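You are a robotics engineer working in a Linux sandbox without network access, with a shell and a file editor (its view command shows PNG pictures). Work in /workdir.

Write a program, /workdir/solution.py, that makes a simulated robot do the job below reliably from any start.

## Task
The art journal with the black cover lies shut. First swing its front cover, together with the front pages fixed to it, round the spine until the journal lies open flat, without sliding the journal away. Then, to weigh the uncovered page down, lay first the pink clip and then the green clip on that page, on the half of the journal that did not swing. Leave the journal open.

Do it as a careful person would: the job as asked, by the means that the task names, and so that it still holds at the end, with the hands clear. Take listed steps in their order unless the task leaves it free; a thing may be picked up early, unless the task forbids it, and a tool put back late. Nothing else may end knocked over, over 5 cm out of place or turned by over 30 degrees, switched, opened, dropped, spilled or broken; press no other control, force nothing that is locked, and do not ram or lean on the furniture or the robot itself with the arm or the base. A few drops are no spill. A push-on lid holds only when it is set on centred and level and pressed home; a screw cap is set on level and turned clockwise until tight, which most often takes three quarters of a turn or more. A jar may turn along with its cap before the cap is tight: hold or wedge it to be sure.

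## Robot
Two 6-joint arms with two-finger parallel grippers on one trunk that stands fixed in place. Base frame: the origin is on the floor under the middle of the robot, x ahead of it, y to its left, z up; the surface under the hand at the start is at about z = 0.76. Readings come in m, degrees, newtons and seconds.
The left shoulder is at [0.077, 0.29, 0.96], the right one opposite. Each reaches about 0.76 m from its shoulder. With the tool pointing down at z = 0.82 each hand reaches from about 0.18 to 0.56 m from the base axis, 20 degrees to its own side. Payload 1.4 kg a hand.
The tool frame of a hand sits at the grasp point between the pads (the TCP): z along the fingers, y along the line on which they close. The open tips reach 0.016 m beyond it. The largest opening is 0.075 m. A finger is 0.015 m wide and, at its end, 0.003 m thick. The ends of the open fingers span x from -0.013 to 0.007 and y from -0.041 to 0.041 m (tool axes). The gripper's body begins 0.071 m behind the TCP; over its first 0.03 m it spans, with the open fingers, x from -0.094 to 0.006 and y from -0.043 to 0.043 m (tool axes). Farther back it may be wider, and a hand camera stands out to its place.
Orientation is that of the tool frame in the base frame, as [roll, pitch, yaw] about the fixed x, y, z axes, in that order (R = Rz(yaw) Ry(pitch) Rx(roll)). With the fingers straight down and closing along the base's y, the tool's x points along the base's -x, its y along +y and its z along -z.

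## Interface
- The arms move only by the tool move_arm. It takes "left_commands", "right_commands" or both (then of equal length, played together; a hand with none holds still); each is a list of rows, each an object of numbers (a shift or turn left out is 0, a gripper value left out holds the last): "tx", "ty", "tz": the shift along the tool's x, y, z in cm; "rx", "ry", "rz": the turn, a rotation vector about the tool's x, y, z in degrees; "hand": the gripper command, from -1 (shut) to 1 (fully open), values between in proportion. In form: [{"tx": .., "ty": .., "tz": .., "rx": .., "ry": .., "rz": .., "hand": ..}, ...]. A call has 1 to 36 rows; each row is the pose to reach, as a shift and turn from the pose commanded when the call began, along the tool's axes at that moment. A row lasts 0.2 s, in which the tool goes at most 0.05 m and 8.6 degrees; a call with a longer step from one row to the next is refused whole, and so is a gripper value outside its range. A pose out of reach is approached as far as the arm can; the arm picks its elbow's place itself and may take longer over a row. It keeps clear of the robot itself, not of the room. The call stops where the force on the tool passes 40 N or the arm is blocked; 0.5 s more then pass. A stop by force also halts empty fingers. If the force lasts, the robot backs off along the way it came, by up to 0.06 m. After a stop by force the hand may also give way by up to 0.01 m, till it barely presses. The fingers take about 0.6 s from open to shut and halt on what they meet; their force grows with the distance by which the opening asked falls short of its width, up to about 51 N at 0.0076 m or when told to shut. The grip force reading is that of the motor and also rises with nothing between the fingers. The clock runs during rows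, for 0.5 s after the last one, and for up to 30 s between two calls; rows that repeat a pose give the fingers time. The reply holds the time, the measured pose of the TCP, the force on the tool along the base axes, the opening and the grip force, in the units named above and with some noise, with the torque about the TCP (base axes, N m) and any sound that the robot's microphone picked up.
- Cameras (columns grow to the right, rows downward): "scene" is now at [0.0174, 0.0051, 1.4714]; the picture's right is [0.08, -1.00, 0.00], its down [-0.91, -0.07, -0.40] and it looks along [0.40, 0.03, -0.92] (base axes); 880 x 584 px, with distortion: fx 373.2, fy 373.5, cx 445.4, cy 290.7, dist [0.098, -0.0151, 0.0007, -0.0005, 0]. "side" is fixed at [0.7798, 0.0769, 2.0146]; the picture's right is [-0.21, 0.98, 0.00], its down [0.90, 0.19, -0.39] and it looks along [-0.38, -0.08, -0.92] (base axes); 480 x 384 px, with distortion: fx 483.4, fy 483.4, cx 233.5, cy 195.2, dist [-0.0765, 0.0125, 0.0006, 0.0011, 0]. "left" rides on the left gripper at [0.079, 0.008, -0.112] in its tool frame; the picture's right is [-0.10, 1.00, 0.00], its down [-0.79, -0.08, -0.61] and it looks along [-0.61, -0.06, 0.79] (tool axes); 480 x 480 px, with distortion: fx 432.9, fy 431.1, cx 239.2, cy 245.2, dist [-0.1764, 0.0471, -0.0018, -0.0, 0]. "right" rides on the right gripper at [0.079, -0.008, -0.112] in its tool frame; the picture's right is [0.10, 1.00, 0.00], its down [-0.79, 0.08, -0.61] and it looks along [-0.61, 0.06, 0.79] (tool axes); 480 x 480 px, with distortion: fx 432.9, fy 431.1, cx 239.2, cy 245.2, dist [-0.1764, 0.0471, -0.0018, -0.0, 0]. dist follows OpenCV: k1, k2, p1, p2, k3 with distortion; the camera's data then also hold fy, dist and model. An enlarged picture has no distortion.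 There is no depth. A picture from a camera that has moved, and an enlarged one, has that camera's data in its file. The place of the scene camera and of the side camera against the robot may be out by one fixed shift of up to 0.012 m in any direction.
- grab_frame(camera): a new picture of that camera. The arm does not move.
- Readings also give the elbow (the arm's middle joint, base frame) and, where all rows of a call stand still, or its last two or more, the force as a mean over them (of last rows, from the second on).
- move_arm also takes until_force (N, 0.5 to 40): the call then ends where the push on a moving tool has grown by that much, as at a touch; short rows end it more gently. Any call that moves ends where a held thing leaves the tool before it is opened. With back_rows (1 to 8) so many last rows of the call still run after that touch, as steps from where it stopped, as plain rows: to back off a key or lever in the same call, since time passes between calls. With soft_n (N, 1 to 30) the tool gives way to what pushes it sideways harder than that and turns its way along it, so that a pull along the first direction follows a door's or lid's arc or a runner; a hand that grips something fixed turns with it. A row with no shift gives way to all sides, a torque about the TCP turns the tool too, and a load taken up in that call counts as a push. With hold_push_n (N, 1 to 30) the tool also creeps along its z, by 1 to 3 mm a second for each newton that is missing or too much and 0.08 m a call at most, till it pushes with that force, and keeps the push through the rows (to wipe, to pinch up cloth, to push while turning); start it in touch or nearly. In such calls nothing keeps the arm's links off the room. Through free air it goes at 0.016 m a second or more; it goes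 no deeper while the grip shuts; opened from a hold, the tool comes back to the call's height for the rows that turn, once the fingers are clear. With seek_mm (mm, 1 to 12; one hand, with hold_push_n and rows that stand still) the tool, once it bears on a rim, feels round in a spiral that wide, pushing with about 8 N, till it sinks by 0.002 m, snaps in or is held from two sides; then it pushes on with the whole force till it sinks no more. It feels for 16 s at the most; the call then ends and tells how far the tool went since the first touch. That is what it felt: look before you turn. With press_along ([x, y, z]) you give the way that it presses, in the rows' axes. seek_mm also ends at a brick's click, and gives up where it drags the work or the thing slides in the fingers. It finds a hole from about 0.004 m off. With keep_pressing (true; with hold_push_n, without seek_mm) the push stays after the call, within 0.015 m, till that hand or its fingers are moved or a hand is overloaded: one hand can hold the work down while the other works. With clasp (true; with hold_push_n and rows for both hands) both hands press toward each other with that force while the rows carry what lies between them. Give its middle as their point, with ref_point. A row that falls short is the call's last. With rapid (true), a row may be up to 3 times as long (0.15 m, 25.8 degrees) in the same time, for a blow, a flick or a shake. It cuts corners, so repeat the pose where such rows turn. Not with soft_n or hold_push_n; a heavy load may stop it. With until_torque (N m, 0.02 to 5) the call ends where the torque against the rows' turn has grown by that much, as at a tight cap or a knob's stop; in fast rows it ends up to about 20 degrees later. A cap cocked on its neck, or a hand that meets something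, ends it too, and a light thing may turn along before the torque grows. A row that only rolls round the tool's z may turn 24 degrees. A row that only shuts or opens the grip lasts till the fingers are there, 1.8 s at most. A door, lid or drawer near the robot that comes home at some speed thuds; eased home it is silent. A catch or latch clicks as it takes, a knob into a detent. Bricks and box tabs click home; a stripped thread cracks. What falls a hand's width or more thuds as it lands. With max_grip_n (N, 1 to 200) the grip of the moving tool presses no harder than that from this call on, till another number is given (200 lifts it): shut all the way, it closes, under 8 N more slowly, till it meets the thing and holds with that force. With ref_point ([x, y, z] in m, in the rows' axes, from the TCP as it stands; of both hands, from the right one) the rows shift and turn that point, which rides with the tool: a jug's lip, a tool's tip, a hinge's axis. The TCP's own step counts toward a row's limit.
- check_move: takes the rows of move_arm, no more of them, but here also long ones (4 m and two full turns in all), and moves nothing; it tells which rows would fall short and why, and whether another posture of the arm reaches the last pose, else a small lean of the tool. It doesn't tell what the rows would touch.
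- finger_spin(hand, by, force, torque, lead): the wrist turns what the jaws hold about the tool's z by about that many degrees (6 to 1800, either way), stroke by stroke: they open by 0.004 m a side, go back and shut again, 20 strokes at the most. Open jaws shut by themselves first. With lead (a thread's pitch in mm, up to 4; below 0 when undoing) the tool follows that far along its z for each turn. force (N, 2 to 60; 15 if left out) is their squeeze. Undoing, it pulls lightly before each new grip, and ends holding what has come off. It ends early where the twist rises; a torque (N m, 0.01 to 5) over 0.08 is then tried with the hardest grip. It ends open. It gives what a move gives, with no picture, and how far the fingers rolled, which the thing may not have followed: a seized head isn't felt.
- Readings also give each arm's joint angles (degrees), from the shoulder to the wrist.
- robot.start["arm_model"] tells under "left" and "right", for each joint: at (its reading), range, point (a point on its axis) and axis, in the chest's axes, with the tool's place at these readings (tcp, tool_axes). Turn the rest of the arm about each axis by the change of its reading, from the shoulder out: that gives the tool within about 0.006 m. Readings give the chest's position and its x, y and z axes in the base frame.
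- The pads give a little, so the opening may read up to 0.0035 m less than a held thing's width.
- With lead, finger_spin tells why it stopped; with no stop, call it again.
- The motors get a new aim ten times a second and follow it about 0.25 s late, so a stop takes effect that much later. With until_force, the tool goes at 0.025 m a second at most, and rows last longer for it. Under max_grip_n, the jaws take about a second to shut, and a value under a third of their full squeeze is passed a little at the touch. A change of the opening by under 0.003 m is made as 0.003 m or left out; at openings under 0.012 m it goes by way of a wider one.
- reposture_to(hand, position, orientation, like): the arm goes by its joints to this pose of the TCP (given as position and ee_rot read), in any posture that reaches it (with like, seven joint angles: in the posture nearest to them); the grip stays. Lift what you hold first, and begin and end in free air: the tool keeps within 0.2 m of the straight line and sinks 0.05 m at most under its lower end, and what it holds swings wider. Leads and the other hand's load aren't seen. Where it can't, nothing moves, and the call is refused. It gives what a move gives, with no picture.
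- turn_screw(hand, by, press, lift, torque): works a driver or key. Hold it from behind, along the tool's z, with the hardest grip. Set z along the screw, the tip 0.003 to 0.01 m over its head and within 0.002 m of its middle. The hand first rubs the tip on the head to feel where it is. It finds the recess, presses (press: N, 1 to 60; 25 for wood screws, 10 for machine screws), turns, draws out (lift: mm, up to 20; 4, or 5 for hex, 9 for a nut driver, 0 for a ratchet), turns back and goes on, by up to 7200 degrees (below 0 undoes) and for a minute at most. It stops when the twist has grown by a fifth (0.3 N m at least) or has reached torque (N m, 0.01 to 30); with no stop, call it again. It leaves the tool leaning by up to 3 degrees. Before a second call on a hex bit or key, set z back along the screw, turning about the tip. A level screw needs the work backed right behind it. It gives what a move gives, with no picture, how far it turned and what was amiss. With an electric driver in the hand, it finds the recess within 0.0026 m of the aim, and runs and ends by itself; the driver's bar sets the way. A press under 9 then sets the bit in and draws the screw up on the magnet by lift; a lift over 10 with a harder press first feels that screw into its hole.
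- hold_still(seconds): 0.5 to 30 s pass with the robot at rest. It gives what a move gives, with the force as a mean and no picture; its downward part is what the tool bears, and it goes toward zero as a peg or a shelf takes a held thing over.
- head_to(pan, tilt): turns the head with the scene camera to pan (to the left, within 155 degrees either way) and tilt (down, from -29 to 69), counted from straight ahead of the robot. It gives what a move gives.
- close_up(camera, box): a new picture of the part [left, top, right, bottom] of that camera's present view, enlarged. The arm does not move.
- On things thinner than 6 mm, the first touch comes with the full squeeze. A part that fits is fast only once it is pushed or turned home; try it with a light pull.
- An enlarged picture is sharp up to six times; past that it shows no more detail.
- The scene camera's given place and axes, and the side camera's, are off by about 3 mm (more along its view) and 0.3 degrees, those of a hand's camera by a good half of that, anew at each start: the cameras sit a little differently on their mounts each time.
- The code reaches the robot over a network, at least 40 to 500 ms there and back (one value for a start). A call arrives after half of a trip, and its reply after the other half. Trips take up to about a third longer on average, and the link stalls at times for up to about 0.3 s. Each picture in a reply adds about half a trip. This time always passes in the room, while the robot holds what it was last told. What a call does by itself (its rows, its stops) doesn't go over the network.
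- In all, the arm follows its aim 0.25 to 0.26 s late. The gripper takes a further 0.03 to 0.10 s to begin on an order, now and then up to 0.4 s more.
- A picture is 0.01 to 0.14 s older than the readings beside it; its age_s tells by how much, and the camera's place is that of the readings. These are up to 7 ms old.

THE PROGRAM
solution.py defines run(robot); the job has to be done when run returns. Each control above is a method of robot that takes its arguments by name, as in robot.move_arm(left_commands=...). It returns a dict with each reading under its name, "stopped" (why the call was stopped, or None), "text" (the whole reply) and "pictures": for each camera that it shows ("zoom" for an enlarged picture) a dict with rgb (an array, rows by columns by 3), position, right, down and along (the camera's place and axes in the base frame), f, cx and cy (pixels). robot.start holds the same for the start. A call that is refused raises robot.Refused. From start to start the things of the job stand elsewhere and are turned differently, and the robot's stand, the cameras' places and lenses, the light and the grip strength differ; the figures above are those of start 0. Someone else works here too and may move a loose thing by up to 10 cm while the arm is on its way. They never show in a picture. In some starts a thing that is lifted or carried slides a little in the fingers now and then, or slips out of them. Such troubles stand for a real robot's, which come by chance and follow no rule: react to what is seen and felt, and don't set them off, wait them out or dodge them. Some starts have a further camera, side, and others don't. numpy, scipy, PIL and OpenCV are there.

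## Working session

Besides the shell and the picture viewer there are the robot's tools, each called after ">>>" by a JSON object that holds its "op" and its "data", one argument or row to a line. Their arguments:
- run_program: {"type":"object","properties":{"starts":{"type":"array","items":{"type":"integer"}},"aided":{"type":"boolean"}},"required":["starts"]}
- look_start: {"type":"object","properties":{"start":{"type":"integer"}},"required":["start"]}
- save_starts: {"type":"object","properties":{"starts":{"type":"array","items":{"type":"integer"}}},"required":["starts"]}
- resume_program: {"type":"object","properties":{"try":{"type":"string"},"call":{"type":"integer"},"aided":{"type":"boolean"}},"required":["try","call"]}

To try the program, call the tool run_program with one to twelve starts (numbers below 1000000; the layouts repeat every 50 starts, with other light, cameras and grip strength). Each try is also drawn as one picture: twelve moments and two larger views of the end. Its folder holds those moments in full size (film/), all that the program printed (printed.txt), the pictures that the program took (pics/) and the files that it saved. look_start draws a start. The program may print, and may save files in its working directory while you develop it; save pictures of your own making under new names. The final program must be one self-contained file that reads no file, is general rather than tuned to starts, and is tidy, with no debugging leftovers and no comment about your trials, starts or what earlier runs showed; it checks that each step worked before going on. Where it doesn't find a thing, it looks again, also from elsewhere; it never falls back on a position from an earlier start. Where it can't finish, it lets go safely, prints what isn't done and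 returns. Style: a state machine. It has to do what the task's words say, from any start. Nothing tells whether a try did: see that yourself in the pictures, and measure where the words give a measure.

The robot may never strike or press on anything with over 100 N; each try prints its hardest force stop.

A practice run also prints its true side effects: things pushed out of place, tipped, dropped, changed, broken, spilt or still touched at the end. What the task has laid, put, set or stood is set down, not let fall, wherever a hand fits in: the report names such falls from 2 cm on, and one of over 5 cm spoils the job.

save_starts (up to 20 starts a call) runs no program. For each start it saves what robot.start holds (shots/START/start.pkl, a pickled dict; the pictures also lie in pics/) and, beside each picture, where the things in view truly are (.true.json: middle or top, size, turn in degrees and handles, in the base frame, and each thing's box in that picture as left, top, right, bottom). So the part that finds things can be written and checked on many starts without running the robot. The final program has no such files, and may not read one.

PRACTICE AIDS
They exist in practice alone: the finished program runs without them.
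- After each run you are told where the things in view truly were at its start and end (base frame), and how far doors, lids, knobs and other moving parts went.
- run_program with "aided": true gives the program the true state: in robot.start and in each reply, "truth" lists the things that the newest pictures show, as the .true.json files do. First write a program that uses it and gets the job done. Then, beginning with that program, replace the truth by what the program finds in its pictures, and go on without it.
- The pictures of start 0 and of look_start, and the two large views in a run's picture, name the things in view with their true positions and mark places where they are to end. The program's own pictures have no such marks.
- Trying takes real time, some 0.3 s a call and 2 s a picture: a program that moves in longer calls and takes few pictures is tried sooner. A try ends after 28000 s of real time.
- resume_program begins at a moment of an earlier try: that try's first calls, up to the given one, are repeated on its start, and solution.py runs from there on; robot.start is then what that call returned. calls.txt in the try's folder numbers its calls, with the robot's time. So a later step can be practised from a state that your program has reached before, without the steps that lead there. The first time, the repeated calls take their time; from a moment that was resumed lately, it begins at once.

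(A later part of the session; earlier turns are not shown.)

>>> {"op": "run_program", "data": {
  "starts": [30,31,32,33,34,35,36,37,38,39]
}}

```text
start 30: the program ran to its end; ended at 162 s after 91 calls; force stops 0; side effects: none; picture: runs/020_start30/film.png
truly, at the start (base frame, m): journal front pages middle [0.532, 0.009, 0.777], turned to -0.0 degrees (shut 0.0, open 183.0); pink clip middle [0.387, -0.009, 0.768], turned 72.0 degrees; art journal middle [0.533, 0.007, 0.767], turned -135.0 degrees; green clip middle [0.356, -0.18, 0.768], turned 155.0 degrees; green clip jaw middle [0.354, -0.178, 0.778], turned to -0.0 degrees (shut 0.0, open 34.0); pink clip jaw middle [0.388, -0.006, 0.778], turned to -0.0 degrees (shut 0.0, open 34.0); written journal page middle [0.533, 0.01, 0.773], turned to -0.0 degrees (shut 0.0, open 181.0); blank journal page middle [0.533, 0.01, 0.773], turned to -0.0 degrees (shut 0.0, open 181.0); pen cap middle [0.436, -0.315, 0.769], turned -175.0 degrees; ballpoint pen middle [0.504, -0.308, 0.768], turned -175.0 degrees
truly, at the end (base frame, m): journal front pages middle [0.628, 0.105, 0.767], turned to 182.1 degrees (shut 0.0, open 183.0); pink clip middle [0.555, -0.028, 0.782], turned 27.0 degrees; art journal middle [0.534, 0.006, 0.767], turned -135.0 degrees; green clip middle [0.5, 0.027, 0.781], turned -144.0 degrees; kraft art board middle [0.267, -0.486, 0.761], turned -42.0 degrees; pen cap middle [0.436, -0.315, 0.769], turned -175.0 degrees; paint towel middle [0.474, -0.445, 0.774], its own corners [[0.505, -0.337, 0.766], [0.495, -0.339, 0.772], [0.484, -0.331, 0.776], [0.509, -0.342, 0.783]], 27% lying open; ballpoint pen middle [0.504, -0.308, 0.768], turned -175.0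 degrees; wooden stamp middle [0.219, -0.672, 0.773], turned -131.0 degrees; heat tool middle [0.406, -0.689, 0.784], turned 163.0 degrees; cling stamp middle [0.66, -0.454, 0.769], turned -135.0 degrees
truly, parts that move: journal front pages turns from 0 (shut) to 183 (open) degrees: -0 at the start, -0 to 182.1 on the way, 182.1 at the end; green clip jaw turns from 0 (shut) to 34 (open) degrees: -0 at the start, -0 to 0.1 on the way, -0 at the end; pink clip jaw turns from 0 (shut) to 34 (open) degrees: -0 at the start, -0 to 0.2 on the way, -0 at the end; written journal page turns from 0 (shut) to 181 (open) degrees: -0 at the start, -0 to -0 on the way, -0 at the end; blank journal page turns from 0 (shut) to 181 (open) degrees: -0 at the start, -0 to -0 on the way, -0 at the end; stamp case lid turns from 0 (shut) to 175 (open) degrees: -0 at the start, -0 to -0 on the way, -0 at the end
The journal is open, both clips are on it.

start 31: the program ran to its end; ended at 135 s after 76 calls; force stops 0; side effects: none; picture: runs/020_start31/film.png
truly, at the start (base frame, m): journal front pages middle [0.532, 0.009, 0.777], turned to -0.0 degrees (shut 0.0, open 183.0); pink clip middle [0.319, -0.078, 0.768], turned 72.0 degrees; art journal middle [0.533, 0.006, 0.767], turned -135.0 degrees; green clip middle [0.428, -0.192, 0.768], turned -154.0 degrees; pink clip jaw middle [0.32, -0.076, 0.778], turned to -0.0 degrees (shut 0.0, open 34.0); green clip jaw middle [0.425, -0.193, 0.778], turned to -0.0 degrees (shut 0.0, open 34.0); written journal page middle [0.533, 0.01, 0.773], turned to -0.0 degrees (shut 0.0, open 181.0); blank journal page middle [0.533, 0.01, 0.773], turned to -0.0 degrees (shut 0.0, open 181.0); pen cap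 middle [0.436, -0.315, 0.769], turned -175.0 degrees; ballpoint pen middle [0.504, -0.308, 0.768], turned -175.0 degrees
truly, at the end (base frame, m): journal front pages middle [0.628, 0.105, 0.767], turned to 182.1 degrees (shut 0.0, open 183.0); pink clip middle [0.555, -0.032, 0.782], turned 27.0 degrees; art journal middle [0.533, 0.007, 0.767], turned -135.0 degrees; green clip middle [0.498, 0.023, 0.781], turned -143.0 degrees; kraft art board middle [0.267, -0.486, 0.761], turned -42.0 degrees; pen cap middle [0.436, -0.315, 0.769], turned -175.0 degrees; paint towel middle [0.474, -0.445, 0.774], its own corners [[0.505, -0.337, 0.766], [0.495, -0.339, 0.772], [0.484, -0.332, 0.776], [0.509, -0.342, 0.783]], 27% lying open; ballpoint pen middle [0.504, -0.308, 0.768], turned -175.0 degrees; wooden stamp middle [0.166, -0.619, 0.773], turned -138.0 degrees; wooden stamp middle [0.219, -0.672, 0.773], turned -131.0 degrees; heat tool switch middle [0.431, -0.697, 0.812], slid to 0.0 (shut 0.0, open 0.012); heat tool middle [0.406, -0.689, 0.784], turned 163.0 degrees; wooden stamp middle [0.152, -0.704, 0.773], turned -129.0 degrees; wooden stamp middle [0.205, -0.757, 0.773], turned -143.0 degrees; cling stamp middle [0.66, -0.454, 0.769], turned -135.0 degrees; blue clip jaw middle [0.313, -0.801, 0.778], turned to -0.0 degrees (shut 0.0, open 34.0)
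truly, parts that move: journal front pages turns from 0 (shut) to 183 (open) degrees: -0 at the start, -0 to 182.1 on the way, 182.1 at the end; pink clip jaw turns from 0 (shut) to 34 (open) degrees: -0 at the start, -0 to -0 on the way, -0 at the end; green clip jaw turns from 0 (shut) to 34 (open) degrees: -0 at the start, -0 to -0 on the way, -0 at the end; written journal page turns from 0 (shut) to 181 (open) degrees: -0 at the start, -0 to -0 on the way, -0 at the end; blank journal page turns from 0 (shut) to 181 (open) degrees: -0 at the start, -0 to -0 on the way, -0 at the end; heat tool switch slides from 0 (shut) to 12 (open) mm: 0 at the start, 0 to 0 on the way, 0 at the end; stamp case lid turns from 0 (shut) to 175 (open) degrees: -0 at the start, -0 to -0 on the way, -0 at the end; blue clip jaw turns from 0 (shut) to 34 (open) degrees: -0 at the start, -0 to -0 on the way, -0 at the end
The journal is open, both clips are on it.

start 32: the program ran to its end; ended at 130 s after 75 calls; force stops 0; side effects: none; picture: runs/020_start32/film.png
truly, at the start (base frame, m): journal front pages middle [0.532, 0.009, 0.777], turned to -0.0 degrees (shut 0.0, open 183.0); pink clip middle [0.413, -0.205, 0.768], turned -130.0 degrees; art journal middle [0.533, 0.007, 0.767], turned -135.0 degrees; green clip middle [0.341, -0.042, 0.768], turned 131.0 degrees; green clip jaw middle [0.339, -0.04, 0.778], turned to -0.0 degrees (shut 0.0, open 34.0); pink clip jaw middle [0.411, -0.207, 0.778], turned to -0.0 degrees (shut 0.0, open 34.0); pen cap middle [0.436, -0.315, 0.769], turned -175.0 degrees; ballpoint pen middle [0.504, -0.308, 0.768], turned -175.0 degrees; written journal page middle [0.533, 0.01, 0.773], turned to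 -0.0 degrees (shut 0.0, open 181.0); blank journal page middle [0.533, 0.01, 0.773], turned to -0.0 degrees (shut 0.0, open 181.0); paint towel middle [0.474, -0.445, 0.774], its own corners [[0.505, -0.337, 0.766], [0.495, -0.339, 0.772], [0.484, -0.331, 0.776], [0.509, -0.342, 0.783]], 27% lying open; kraft art board middle [0.267, -0.486, 0.761], turned -42.0 degrees
truly, at the end (base frame, m): journal front pages middle [0.63, 0.107, 0.767], turned to 182.1 degrees (shut 0.0, open 183.0); pink clip middle [0.553, -0.029, 0.782], turned -151.0 degrees; art journal middle [0.535, 0.009, 0.767], turned -135.0 degrees; green clip middle [0.5, 0.026, 0.781], turned 36.0 degrees; kraft art board middle [0.267, -0.486, 0.761], turned -42.0 degrees; pen cap middle [0.436, -0.315, 0.769], turned -175.0 degrees; paint towel middle [0.474, -0.445, 0.774], its own corners [[0.505, -0.337, 0.766], [0.495, -0.339, 0.772], [0.484, -0.331, 0.776], [0.509, -0.342, 0.783]], 27% lying open; ballpoint pen middle [0.504, -0.308, 0.768], turned -175.0 degrees; wooden stamp middle [0.219, -0.672, 0.773], turned -131.0 degrees; heat tool switch middle [0.432, -0.697, 0.812], slid to 0.0 (shut 0.0, open 0.012); heat tool middle [0.406, -0.689, 0.784], turned 163.0 degrees; cling stamp middle [0.66, -0.454, 0.769], turned -135.0 degrees
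truly, parts that move: journal front pages turns from 0 (shut) to 183 (open) degrees: -0 at the start, -0 to 182.1 on the way, 182.1 at the end; green clip jaw turns from 0 (shut) to 34 (open) degrees: -0 at the start, -0 to 0.5 on the way, -0 at the end; pink clip jaw turns from 0 (shut) to 34 (open) degrees: -0 at the start, -0 to -0 on the way, -0 at the end; written journal page turns from 0 (shut) to 181 (open) degrees: -0 at the start, -0 to -0 on the way, -0 at the end; blank journal page turns from 0 (shut) to 181 (open) degrees: -0 at the start, -0 to -0 on the way, -0 at the end; heat tool switch slides from 0 (shut) to 12 (open) mm: 0 at the start, 0 to 0 on the way, 0 at the end; stamp case lid turns from 0 (shut) to 175 (open) degrees: -0 at the start, -0 to -0 on the way, -0 at the end
The journal is open, both clips are on it.

start 33: the program ran to its end; ended at 158 s after 76 calls; force stops 0; side effects: none; picture: runs/020_start33/film.png
truly, at the start (base frame, m): journal front pages middle [0.532, 0.009, 0.777], turned to -0.0 degrees (shut 0.0, open 183.0); pink clip middle [0.388, -0.225, 0.768], turned 163.0 degrees; art journal middle [0.533, 0.007, 0.767], turned -135.0 degrees; green clip middle [0.361, -0.03, 0.768], turned 27.0 degrees; green clip jaw middle [0.364, -0.029, 0.778], turned to -0.0 degrees (shut 0.0, open 34.0); pink clip jaw middle [0.385, -0.225, 0.778], turned to -0.0 degrees (shut 0.0, open 34.0); written journal page middle [0.533, 0.01, 0.773], turned to -0.0 degrees (shut 0.0, open 181.0); blank journal page middle [0.533, 0.01, 0.773], turned to -0.0 degrees (shut 0.0, open 181.0); pen cap middle [0.436, -0.315, 0.769], turned -175.0 degrees; ballpoint pen middle [0.504, -0.308, 0.768],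 turned -175.0 degrees
truly, at the end (base frame, m): journal front pages middle [0.629, 0.106, 0.767], turned to 182.1 degrees (shut 0.0, open 183.0); pink clip middle [0.557, -0.022, 0.782], turned -153.0 degrees; art journal middle [0.534, 0.008, 0.767], turned -135.0 degrees; green clip middle [0.495, 0.03, 0.781], turned 36.0 degrees; kraft art board middle [0.267, -0.486, 0.761], turned -42.0 degrees; pen cap middle [0.436, -0.315, 0.769], turned -175.0 degrees; paint towel middle [0.474, -0.445, 0.774], its own corners [[0.505, -0.337, 0.766], [0.495, -0.339, 0.772], [0.484, -0.331, 0.776], [0.509, -0.342, 0.783]], 27% lying open; ballpoint pen middle [0.504, -0.308, 0.768], turned -175.0 degrees; wooden stamp middle [0.219, -0.672, 0.773], turned -131.0 degrees; heat tool switch middle [0.432, -0.697, 0.812], slid to 0.0 (shut 0.0, open 0.012); heat tool middle [0.406, -0.689, 0.784], turned 163.0 degrees; cling stamp middle [0.66, -0.454, 0.769], turned -135.0 degrees
truly, parts that move: journal front pages turns from 0 (shut) to 183 (open) degrees: -0 at the start, -0 to 182.1 on the way, 182.1 at the end; green clip jaw turns from 0 (shut) to 34 (open) degrees: -0 at the start, -0 to 0.5 on the way, -0 at the end; pink clip jaw turns from 0 (shut) to 34 (open) degrees: -0 at the start, -0 to -0 on the way, -0 at the end; written journal page turns from 0 (shut) to 181 (open) degrees: -0 at the start, -0 to -0 on the way, -0 at the end; blank journal page turns from 0 (shut) to 181 (open) degrees: -0 at the start, -0 to -0 on the way, -0 at the end; blue clip jaw turns from 0 (shut) to 34 (open) degrees: -0 at the start, -0 to -0 on the way, -0 at the end; stamp case lid turns from 0 (shut) to 175 (open) degrees: -0 at the start, -0 to -0 on the way, -0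 at the end; heat tool switch slides from 0 (shut) to 12 (open) mm: 0 at the start, 0 to 0 on the way, 0 at the end
The journal is open, both clips are on it.

start 34: the program ran to its end; ended at 160 s after 77 calls; force stops 0; side effects: none; picture: runs/020_start34/film.png
truly, at the start (base frame, m): journal front pages middle [0.496, 0.044, 0.777], turned to -0.0 degrees (shut 0.0, open 183.0); pink clip middle [0.275, -0.029, 0.768], turned 40.0 degrees; art journal middle [0.498, 0.042, 0.767], turned -135.0 degrees; green clip middle [0.427, -0.127, 0.768], turned 40.0 degrees; pink clip jaw middle [0.277, -0.027, 0.778], turned to -0.0 degrees (shut 0.0, open 34.0); green clip jaw middle [0.429, -0.125, 0.778], turned to -0.0 degrees (shut 0.0, open 34.0); written journal page middle [0.497, 0.045, 0.773], turned to -0.0 degrees (shut 0.0, open 181.0); blank journal page middle [0.497, 0.045, 0.773], turned to -0.0 degrees (shut 0.0, open 181.0); pen cap middle [0.401, -0.28, 0.769], turned -175.0 degrees; ballpoint pen middle [0.469, -0.272, 0.768], turned -175.0 degrees; paint towel middle [0.439, -0.409, 0.774], its own corners [[0.47, -0.301, 0.766], [0.459, -0.304, 0.772], [0.449, -0.296, 0.776], [0.474, -0.307, 0.783]], 27% lying open; kraft art board middle [0.231, -0.45, 0.761], turned -42.0 degrees
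truly, at the end (base frame, m): journal front pages middle [0.595, 0.143, 0.767], turned to 182.1 degrees (shut 0.0, open 183.0); pink clip middle [0.522, 0.012, 0.782], turned 36.0 degrees; art journal middle [0.5, 0.044, 0.767], turned -135.0 degrees; green clip middle [0.467, 0.067, 0.781], turned 42.0 degrees; kraft art board middle [0.231, -0.45, 0.761], turned -42.0 degrees; paint towel middle [0.439, -0.409, 0.774], its own corners [[0.47, -0.301, 0.766], [0.459, -0.304, 0.772], [0.449, -0.296, 0.776], [0.474, -0.307, 0.783]], 27% lying open; pen cap middle [0.401, -0.28, 0.769], turned -175.0 degrees; ballpoint pen middle [0.469, -0.272, 0.768], turned -175.0 degrees; heat tool switch middle [0.396, -0.662, 0.812], slid to 0.0 (shut 0.0, open 0.012); wooden stamp middle [0.131, -0.583, 0.773], turned -138.0 degrees; heat tool middle [0.371, -0.654, 0.784], turned 163.0 degrees; wooden stamp middle [0.184, -0.636, 0.773], turned -131.0 degrees; wooden stamp middle [0.117, -0.668, 0.773], turned -129.0 degrees; cling stamp middle [0.624, -0.418, 0.769], turned -135.0 degrees; wooden stamp middle [0.17, -0.721, 0.773], turned -143.0 degrees; stamp case lid middle [0.643, -0.502, 0.784], turned to -0.0 degrees (shut 0.0, open 175.0)
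truly, parts that move: journal front pages turns from 0 (shut) to 183 (open) degrees: -0 at the start, -0 to 182.1 on the way, 182.1 at the end; pink clip jaw turns from 0 (shut) to 34 (open) degrees: -0 at the start, -0 to -0 on the way, -0 at the end; green clip jaw turns from 0 (shut) to 34 (open) degrees: -0 at the start, -0 to 0.4 on the way, -0 at the end; written journal page turns from 0 (shut) to 181 (open) degrees: -0 at the start, -0 to -0 on the way, -0 at the end; blank journal page turns from 0 (shut) to 181 (open) degrees: -0 at the start, -0 to -0 on the way, -0 at the end; heat tool switch slides from 0 (shut) to 12 (open) mm: 0 at the start, 0 to 0 on the way, 0 at the end; stamp case lid turns from 0 (shut) to 175 (open) degrees: -0 at the start, -0 to -0 on the way, -0 at the end
The journal is open, both clips are on it.

start 35: the program ran to its end; ended at 210 s after 102 calls; force stops 0; side effects: none; picture: runs/020_start35/film.png
truly, at the start (base frame, m): journal front pages middle [0.569, 0.009, 0.777], turned to -0.0 degrees (shut 0.0, open 183.0); pink clip middle [0.355, -0.215, 0.768], turned 99.0 degrees; art journal middle [0.57, 0.007, 0.767], turned -135.0 degrees; green clip middle [0.45, -0.086, 0.768], turned -112.0 degrees; pink clip jaw middle [0.355, -0.212, 0.778], turned to -0.0 degrees (shut 0.0, open 34.0); green clip jaw middle [0.449, -0.089, 0.778], turned to -0.0 degrees (shut 0.0, open 34.0); pen cap middle [0.436, -0.315, 0.769], turned -175.0 degrees; ballpoint pen middle [0.504, -0.308, 0.768], turned -175.0 degrees; written journal page middle [0.57, 0.01, 0.773], turned to -0.0 degrees (shut 0.0, open 181.0); blank journal page middle [0.57, 0.01, 0.773], turned to -0.0 degrees (shut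 0.0, open 181.0); paint towel middle [0.474, -0.445, 0.774], its own corners [[0.505, -0.337, 0.766], [0.495, -0.339, 0.772], [0.484, -0.331, 0.776], [0.509, -0.342, 0.783]], 27% lying open; kraft art board middle [0.267, -0.486, 0.761], turned -42.0 degrees
truly, at the end (base frame, m): journal front pages middle [0.668, 0.106, 0.768], turned to 182.1 degrees (shut 0.0, open 183.0); pink clip middle [0.591, -0.024, 0.782], turned 27.0 degrees; art journal middle [0.572, 0.009, 0.767], turned -136.0 degrees; green clip middle [0.532, 0.028, 0.781], turned -145.0 degrees; kraft art board middle [0.267, -0.486, 0.761], turned -42.0 degrees; pen cap middle [0.436, -0.315, 0.769], turned -175.0 degrees; paint towel middle [0.474, -0.445, 0.774], its own corners [[0.505, -0.337, 0.766], [0.495, -0.339, 0.772], [0.484, -0.331, 0.776], [0.509, -0.342, 0.783]], 27% lying open; ballpoint pen middle [0.504, -0.308, 0.768], turned -175.0 degrees; wooden stamp middle [0.219, -0.672, 0.773], turned -131.0 degrees; heat tool switch middle [0.432, -0.697, 0.812], slid to 0.0 (shut 0.0, open 0.012); heat tool middle [0.406, -0.689, 0.784], turned 163.0 degrees; cling stamp middle [0.66, -0.454, 0.769], turned -135.0 degrees
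truly, parts that move: journal front pages turns from 0 (shut) to 183 (open) degrees: -0 at the start, -0 to 182.1 on the way, 182.1 at the end; pink clip jaw turns from 0 (shut) to 34 (open) degrees: -0 at the start, -0 to 0.5 on the way, -0 at the end; green clip jaw turns from 0 (shut) to 34 (open) degrees: -0 at the start, -0 to -0 on the way, -0 at the end; written journal page turns from 0 (shut) to 181 (open) degrees: -0 at the start, -0 to -0 on the way, -0 at the end; blank journal page turns from 0 (shut) to 181 (open) degrees: -0 at the start, -0 to -0 on the way, -0 at the end; stamp case lid turns from 0 (shut) to 175 (open) degrees: -0 at the start, -0 to -0 on the way, -0 at the end; heat tool switch slides from 0 (shut) to 12 (open) mm: 0 at the start, 0 to 0 on the way, 0 at the end
Trouble in pick: the green clip is not where it was
The journal is open, both clips are on it.

start 36: the program ran to its end; ended at 40 s after 50 calls; force stops 0; side effects: none; picture: runs/020_start36/film.png
truly, at the start (base frame, m): journal front pages middle [0.606, 0.002, 0.777], turned to -0.0 degrees (shut 0.0, open 183.0); pink clip middle [0.342, -0.135, 0.768], turned 159.0 degrees; art journal middle [0.609, 0.003, 0.767], turned -46.0 degrees; green clip middle [0.411, 0.015, 0.768], turned -123.0 degrees; pink clip jaw middle [0.339, -0.134, 0.778], turned to -0.0 degrees (shut 0.0, open 34.0); green clip jaw middle [0.409, 0.012, 0.778], turned to -0.0 degrees (shut 0.0, open 34.0); pen cap middle [0.471, -0.28, 0.769], turned -175.0 degrees; ballpoint pen middle [0.539, -0.272, 0.768], turned -175.0 degrees; kraft art board middle [0.302, -0.45, 0.761], turned -42.0 degrees; paint towel middle [0.51, -0.409, 0.774], its own corners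 [[0.541, -0.301, 0.766], [0.53, -0.304, 0.772], [0.519, -0.296, 0.776], [0.544, -0.306, 0.783]], 27% lying open; written journal page middle [0.606, 0.003, 0.773], turned to -0.0 degrees (shut 0.0, open 181.0); blank journal page middle [0.606, 0.003, 0.773], turned to -0.0 degrees (shut 0.0, open 181.0)
truly, at the end (base frame, m): journal front pages middle [0.606, 0.002, 0.777], turned to -0.0 degrees (shut 0.0, open 183.0); pink clip middle [0.342, -0.135, 0.768], turned 159.0 degrees; art journal middle [0.609, 0.003, 0.767], turned -46.0 degrees; green clip middle [0.411, 0.015, 0.768], turned -123.0 degrees; kraft art board middle [0.302, -0.45, 0.761], turned -42.0 degrees; wooden stamp middle [0.202, -0.583, 0.773], turned -138.0 degrees; paint towel middle [0.51, -0.409, 0.774], its own corners [[0.541, -0.301, 0.766], [0.53, -0.304, 0.772], [0.519, -0.296, 0.776], [0.544, -0.306, 0.783]], 27% lying open; pen cap middle [0.471, -0.28, 0.769], turned -175.0 degrees; wooden stamp middle [0.255, -0.636, 0.773], turned -131.0 degrees; pink clip jaw middle [0.339, -0.134, 0.778], turned to -0.0 degrees (shut 0.0, open 34.0); ballpoint pen middle [0.539, -0.272, 0.768], turned -175.0 degrees; heat tool switch middle [0.467, -0.662, 0.812], slid to 0.0 (shut 0.0, open 0.012); heat tool middle [0.442, -0.654, 0.784], turned 163.0 degrees; wooden stamp middle [0.188, -0.668, 0.773], turned -129.0 degrees; wooden stamp middle [0.241, -0.721, 0.773], turned -143.0 degrees; blue clip jaw middle [0.349, -0.766, 0.778], turned to -0.0 degrees (shut 0.0, open 34.0)
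truly, parts that move: journal front pages turns from 0 (shut) to 183 (open) degrees: -0 at the start, -0 to -0 on the way, -0 at the end; pink clip jaw turns from 0 (shut) to 34 (open) degrees: -0 at the start, -0 to -0 on the way, -0 at the end; green clip jaw turns from 0 (shut) to 34 (open) degrees: -0 at the start, -0 to -0 on the way, -0 at the end; written journal page turns from 0 (shut) to 181 (open) degrees: -0 at the start, -0 to -0 on the way, -0 at the end; blank journal page turns from 0 (shut) to 181 (open) degrees: -0 at the start, -0 to -0 on the way, -0 at the end; heat tool switch slides from 0 (shut) to 12 (open) mm: 0 at the start, 0 to 0 on the way, 0 at the end; blue clip jaw turns from 0 (shut) to 34 (open) degrees: -0 at the start, -0 to -0 on the way, -0 at the end; stamp case lid turns from 0 (shut) to 175 (open) degrees: -0 at the start, -0 to -0 on the way, -0 at the end
Trouble in plan_opening: the cover is out of reach
Trouble in plan_opening: the cover is out of reach
Trouble in plan_opening: the cover is out of reach
Trouble in plan_opening: the cover is out of reach
Trouble in plan_opening: the cover is out of reach
Trouble in plan_opening: the cover is out of reach
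Trouble in plan_opening: the cover is out of reach
Trouble in plan_opening: the cover is out of reach
Trouble in plan_opening: the cover is out of reach
Trouble in plan_opening: the cover is out of reach
Trouble in plan_opening: the cover is out of reach
Trouble in plan_opening: the cover is out of reach
Trouble in plan_opening: the cover is out of reach
Trouble in plan_opening: the cover is out of reach
Trouble in plan_opening: the cover is out of reach
Trouble in plan_opening: the cover is out of reach
Trouble in plan_opening: the cover is out of reach
Trouble in plan_opening: the cover is out of reach
Not done: the journal is not open; the pink clip is not laid; the green clip is not laid.

start 37: the program ran to its end; ended at 167 s after 76 calls; force stops 0; side effects: none; picture: runs/020_start37/film.png
truly, at the start (base frame, m): journal front pages middle [0.496, 0.044, 0.777], turned to -0.0 degrees (shut 0.0, open 183.0); pink clip middle [0.46, -0.102, 0.768], turned 81.0 degrees; art journal middle [0.498, 0.042, 0.767], turned -135.0 degrees; green clip middle [0.371, -0.199, 0.768], turned -154.0 degrees; green clip jaw middle [0.368, -0.201, 0.778], turned to -0.0 degrees (shut 0.0, open 34.0); pink clip jaw middle [0.46, -0.099, 0.778], turned to -0.0 degrees (shut 0.0, open 34.0); pen cap middle [0.4, -0.28, 0.769], turned -175.0 degrees; written journal page middle [0.497, 0.045, 0.773], turned to -0.0 degrees (shut 0.0, open 181.0); ballpoint pen middle [0.469, -0.272, 0.768], turned -175.0 degrees; paint towel middle [0.439, -0.41, 0.774], its own corners [[0.47, -0.301, 0.766], [0.459, -0.304, 0.772], [0.449, -0.296, 0.776], [0.474, -0.307, 0.783]], 27% lying open; kraft art board middle [0.231, -0.45, 0.761], turned -42.0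 degrees
truly, at the end (base frame, m): journal front pages middle [0.596, 0.142, 0.768], turned to 182.1 degrees (shut 0.0, open 183.0); pink clip middle [0.514, 0.013, 0.782], turned 34.0 degrees; art journal middle [0.5, 0.045, 0.767], turned -136.0 degrees; green clip middle [0.459, 0.063, 0.781], turned -135.0 degrees; kraft art board middle [0.231, -0.45, 0.761], turned -42.0 degrees; paint towel middle [0.439, -0.41, 0.774], its own corners [[0.47, -0.301, 0.766], [0.459, -0.304, 0.772], [0.449, -0.296, 0.776], [0.474, -0.307, 0.783]], 27% lying open; pen cap middle [0.4, -0.28, 0.769], turned -175.0 degrees; ballpoint pen middle [0.469, -0.272, 0.768], turned -175.0 degrees; heat tool switch middle [0.396, -0.662, 0.812], slid to 0.0 (shut 0.0, open 0.012); wooden stamp middle [0.131, -0.583, 0.773], turned -138.0 degrees; heat tool middle [0.371, -0.654, 0.784], turned 163.0 degrees; wooden stamp middle [0.184, -0.636, 0.773], turned -131.0 degrees; cling stamp middle [0.624, -0.418, 0.769], turned -135.0 degrees; wooden stamp middle [0.117, -0.668, 0.773], turned -129.0 degrees; stamp case lid middle [0.643, -0.502, 0.784], turned to -0.0 degrees (shut 0.0, open 175.0); wooden stamp middle [0.17, -0.721, 0.773], turned -143.0 degrees
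truly, parts that move: journal front pages turns from 0 (shut) to 183 (open) degrees: -0 at the start, -0 to 182.1 on the way, 182.1 at the end; green clip jaw turns from 0 (shut) to 34 (open) degrees: -0 at the start, -0 to -0 on the way, -0 at the end; pink clip jaw turns from 0 (shut) to 34 (open) degrees: -0 at the start, -0 to -0 on the way, -0 at the end; written journal page turns from 0 (shut) to 181 (open) degrees: -0 at the start, -0 to -0 on the way, -0 at the end; blank journal page turns from 0 (shut) to 181 (open) degrees: -0 at the start, -0 to -0 on the way, -0 at the end; stamp case lid turns from 0 (shut) to 175 (open) degrees: -0 at the start, -0 to -0 on the way, -0 at the end; heat tool switch slides from 0 (shut) to 12 (open) mm: 0 at the start, 0 to 0 on the way, 0 at the end
The journal is open, both clips are on it.

start 38: the program ran to its end; ended at 131 s after 75 calls; force stops 0; side effects: none; picture: runs/020_start38/film.png
truly, at the start (base frame, m): journal front pages middle [0.461, 0.009, 0.777], turned to -0.0 degrees (shut 0.0, open 183.0); pink clip middle [0.285, -0.262, 0.768], turned -111.0 degrees; art journal middle [0.462, 0.007, 0.767], turned -135.0 degrees; green clip middle [0.258, -0.073, 0.768], turned -98.0 degrees; green clip jaw middle [0.258, -0.076, 0.778], turned to -0.0 degrees (shut 0.0, open 34.0); pink clip jaw middle [0.284, -0.265, 0.778], turned to -0.0 degrees (shut 0.0, open 34.0); pen cap middle [0.365, -0.315, 0.769], turned -175.0 degrees; written journal page middle [0.462, 0.01, 0.773], turned to -0.0 degrees (shut 0.0, open 181.0); blank journal page middle [0.462, 0.01, 0.773], turned to -0.0 degrees (shut 0.0, open 181.0); ballpoint pen middle [0.433, -0.308, 0.768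], turned -175.0 degrees; paint towel middle [0.404, -0.445, 0.774], its own corners [[0.435, -0.337, 0.766], [0.424, -0.339, 0.772], [0.413, -0.331, 0.776], [0.438, -0.342, 0.783]], 27% lying open; kraft art board middle [0.196, -0.486, 0.761], turned -42.0 degrees
truly, at the end (base frame, m): journal front pages middle [0.558, 0.106, 0.767], turned to 182.1 degrees (shut 0.0, open 183.0); pink clip middle [0.48, -0.023, 0.782], turned -149.0 degrees; art journal middle [0.463, 0.008, 0.767], turned -135.0 degrees; green clip middle [0.419, 0.029, 0.781], turned -139.0 degrees; pen cap middle [0.365, -0.315, 0.769], turned -175.0 degrees; paint towel middle [0.404, -0.445, 0.774], its own corners [[0.435, -0.337, 0.766], [0.424, -0.339, 0.772], [0.413, -0.331, 0.776], [0.438, -0.342, 0.783]], 27% lying open; kraft art board middle [0.196, -0.486, 0.761], turned -42.0 degrees; ballpoint pen middle [0.433, -0.308, 0.768], turned -175.0 degrees; heat tool switch middle [0.361, -0.697, 0.812], slid to 0.0 (shut 0.0, open 0.012); heat tool middle [0.336, -0.689, 0.784], turned 163.0 degrees; wooden stamp middle [0.096, -0.619, 0.773], turned -138.0 degrees; cling stamp middle [0.589, -0.454, 0.769], turned -135.0 degrees; stamp case lid middle [0.608, -0.538, 0.784], turned to -0.0 degrees (shut 0.0, open 175.0); heart stamp set middle [0.629, -0.508, 0.789], turned -133.0 degrees; stamp case middle [0.608, -0.537, 0.773], turned -136.0 degrees; rose stamp set middle [0.64, -0.503, 0.787], turned -137.0 degrees
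truly, parts that move: journal front pages turns from 0 (shut) to 183 (open) degrees: -0 at the start, -0 to 182.1 on the way, 182.1 at the end; green clip jaw turns from 0 (shut) to 34 (open) degrees: -0 at the start, -0 to -0 on the way, -0 at the end; pink clip jaw turns from 0 (shut) to 34 (open) degrees: -0 at the start, -0 to -0 on the way, -0 at the end; written journal page turns from 0 (shut) to 181 (open) degrees: -0 at the start, -0 to -0 on the way, -0 at the end; blank journal page turns from 0 (shut) to 181 (open) degrees: -0 at the start, -0 to -0 on the way, -0 at the end; stamp case lid turns from 0 (shut) to 175 (open) degrees: -0 at the start, -0 to -0 on the way, -0 at the end; heat tool switch slides from 0 (shut) to 12 (open) mm: 0 at the start, 0 to 0 on the way, 0 at the end
The journal is open, both clips are on it.

start 39: the program ran to its end; ended at 168 s after 95 calls; force stops 0; side effects: none; picture: runs/020_start39/film.png
truly, at the start (base frame, m): journal front pages middle [0.566, -0.003, 0.777], turned to -0.0 degrees (shut 0.0, open 183.0); pink clip middle [0.386, -0.131, 0.768], turned 26.0 degrees; art journal middle [0.568, -0.006, 0.767], turned -138.0 degrees; green clip middle [0.483, -0.117, 0.768], turned -15.0 degrees; pink clip jaw middle [0.389, -0.13, 0.778], turned to -0.0 degrees (shut 0.0, open 34.0); green clip jaw middle [0.486, -0.117, 0.778], turned to -0.0 degrees (shut 0.0, open 34.0); pen cap middle [0.436, -0.315, 0.769], turned -175.0 degrees; ballpoint pen middle [0.504, -0.308, 0.768], turned -175.0 degrees; written journal page middle [0.568, -0.002, 0.773], turned to -0.0 degrees (shut 0.0, open 181.0); kraft art board middle [0.267, -0.486, 0.761], turned -42.0 degrees;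 paint towel middle [0.474, -0.445, 0.774], its own corners [[0.505, -0.337, 0.766], [0.495, -0.339, 0.772], [0.484, -0.331, 0.776], [0.509, -0.342, 0.783]], 27% lying open
truly, at the end (base frame, m): journal front pages middle [0.666, 0.089, 0.768], turned to 182.1 degrees (shut 0.0, open 183.0); pink clip middle [0.587, -0.044, 0.782], turned 25.0 degrees; art journal middle [0.567, -0.005, 0.767], turned -137.0 degrees; green clip middle [0.534, 0.014, 0.783], turned 45.0 degrees; kraft art board middle [0.267, -0.486, 0.761], turned -42.0 degrees; pen cap middle [0.436, -0.315, 0.769], turned -175.0 degrees; paint towel middle [0.474, -0.445, 0.774], its own corners [[0.505, -0.337, 0.766], [0.495, -0.339, 0.772], [0.484, -0.331, 0.776], [0.509, -0.342, 0.783]], 27% lying open; ballpoint pen middle [0.504, -0.308, 0.768], turned -175.0 degrees; wooden stamp middle [0.166, -0.619, 0.773], turned -138.0 degrees; wooden stamp middle [0.219, -0.672, 0.773], turned -131.0 degrees; heat tool switch middle [0.432, -0.697, 0.812], slid to 0.0 (shut 0.0, open 0.012); heat tool middle [0.406, -0.689, 0.784], turned 163.0 degrees; wooden stamp middle [0.152, -0.704, 0.773], turned -129.0 degrees; wooden stamp middle [0.205, -0.757, 0.773], turned -143.0 degrees; cling stamp middle [0.66, -0.454, 0.769], turned -135.0 degrees
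truly, parts that move: journal front pages turns from 0 (shut) to 183 (open) degrees: -0 at the start, -0 to 182.1 on the way, 182.1 at the end; pink clip jaw turns from 0 (shut) to 34 (open) degrees: -0 at the start, -0 to -0 on the way, -0 at the end; green clip jaw turns from 0 (shut) to 34 (open) degrees: -0 at the start, -0 to -0 on the way, -0 at the end; written journal page turns from 0 (shut) to 181 (open) degrees: -0 at the start, -0 to -0 on the way, -0 at the end; heat tool switch slides from 0 (shut) to 12 (open) mm: 0 at the start, 0 to 0 on the way, 0 at the end; blank journal page turns from 0 (shut) to 181 (open) degrees: -0 at the start, -0 to -0 on the way, -0 at the end
Trouble in pick: the pink clip is not where it was
Trouble in carry: the right arm stopped: stopped in row 5 (right hand): the held thing left the tool; the commanded pose is now the measured one
The journal is open, both clips are on it.
```

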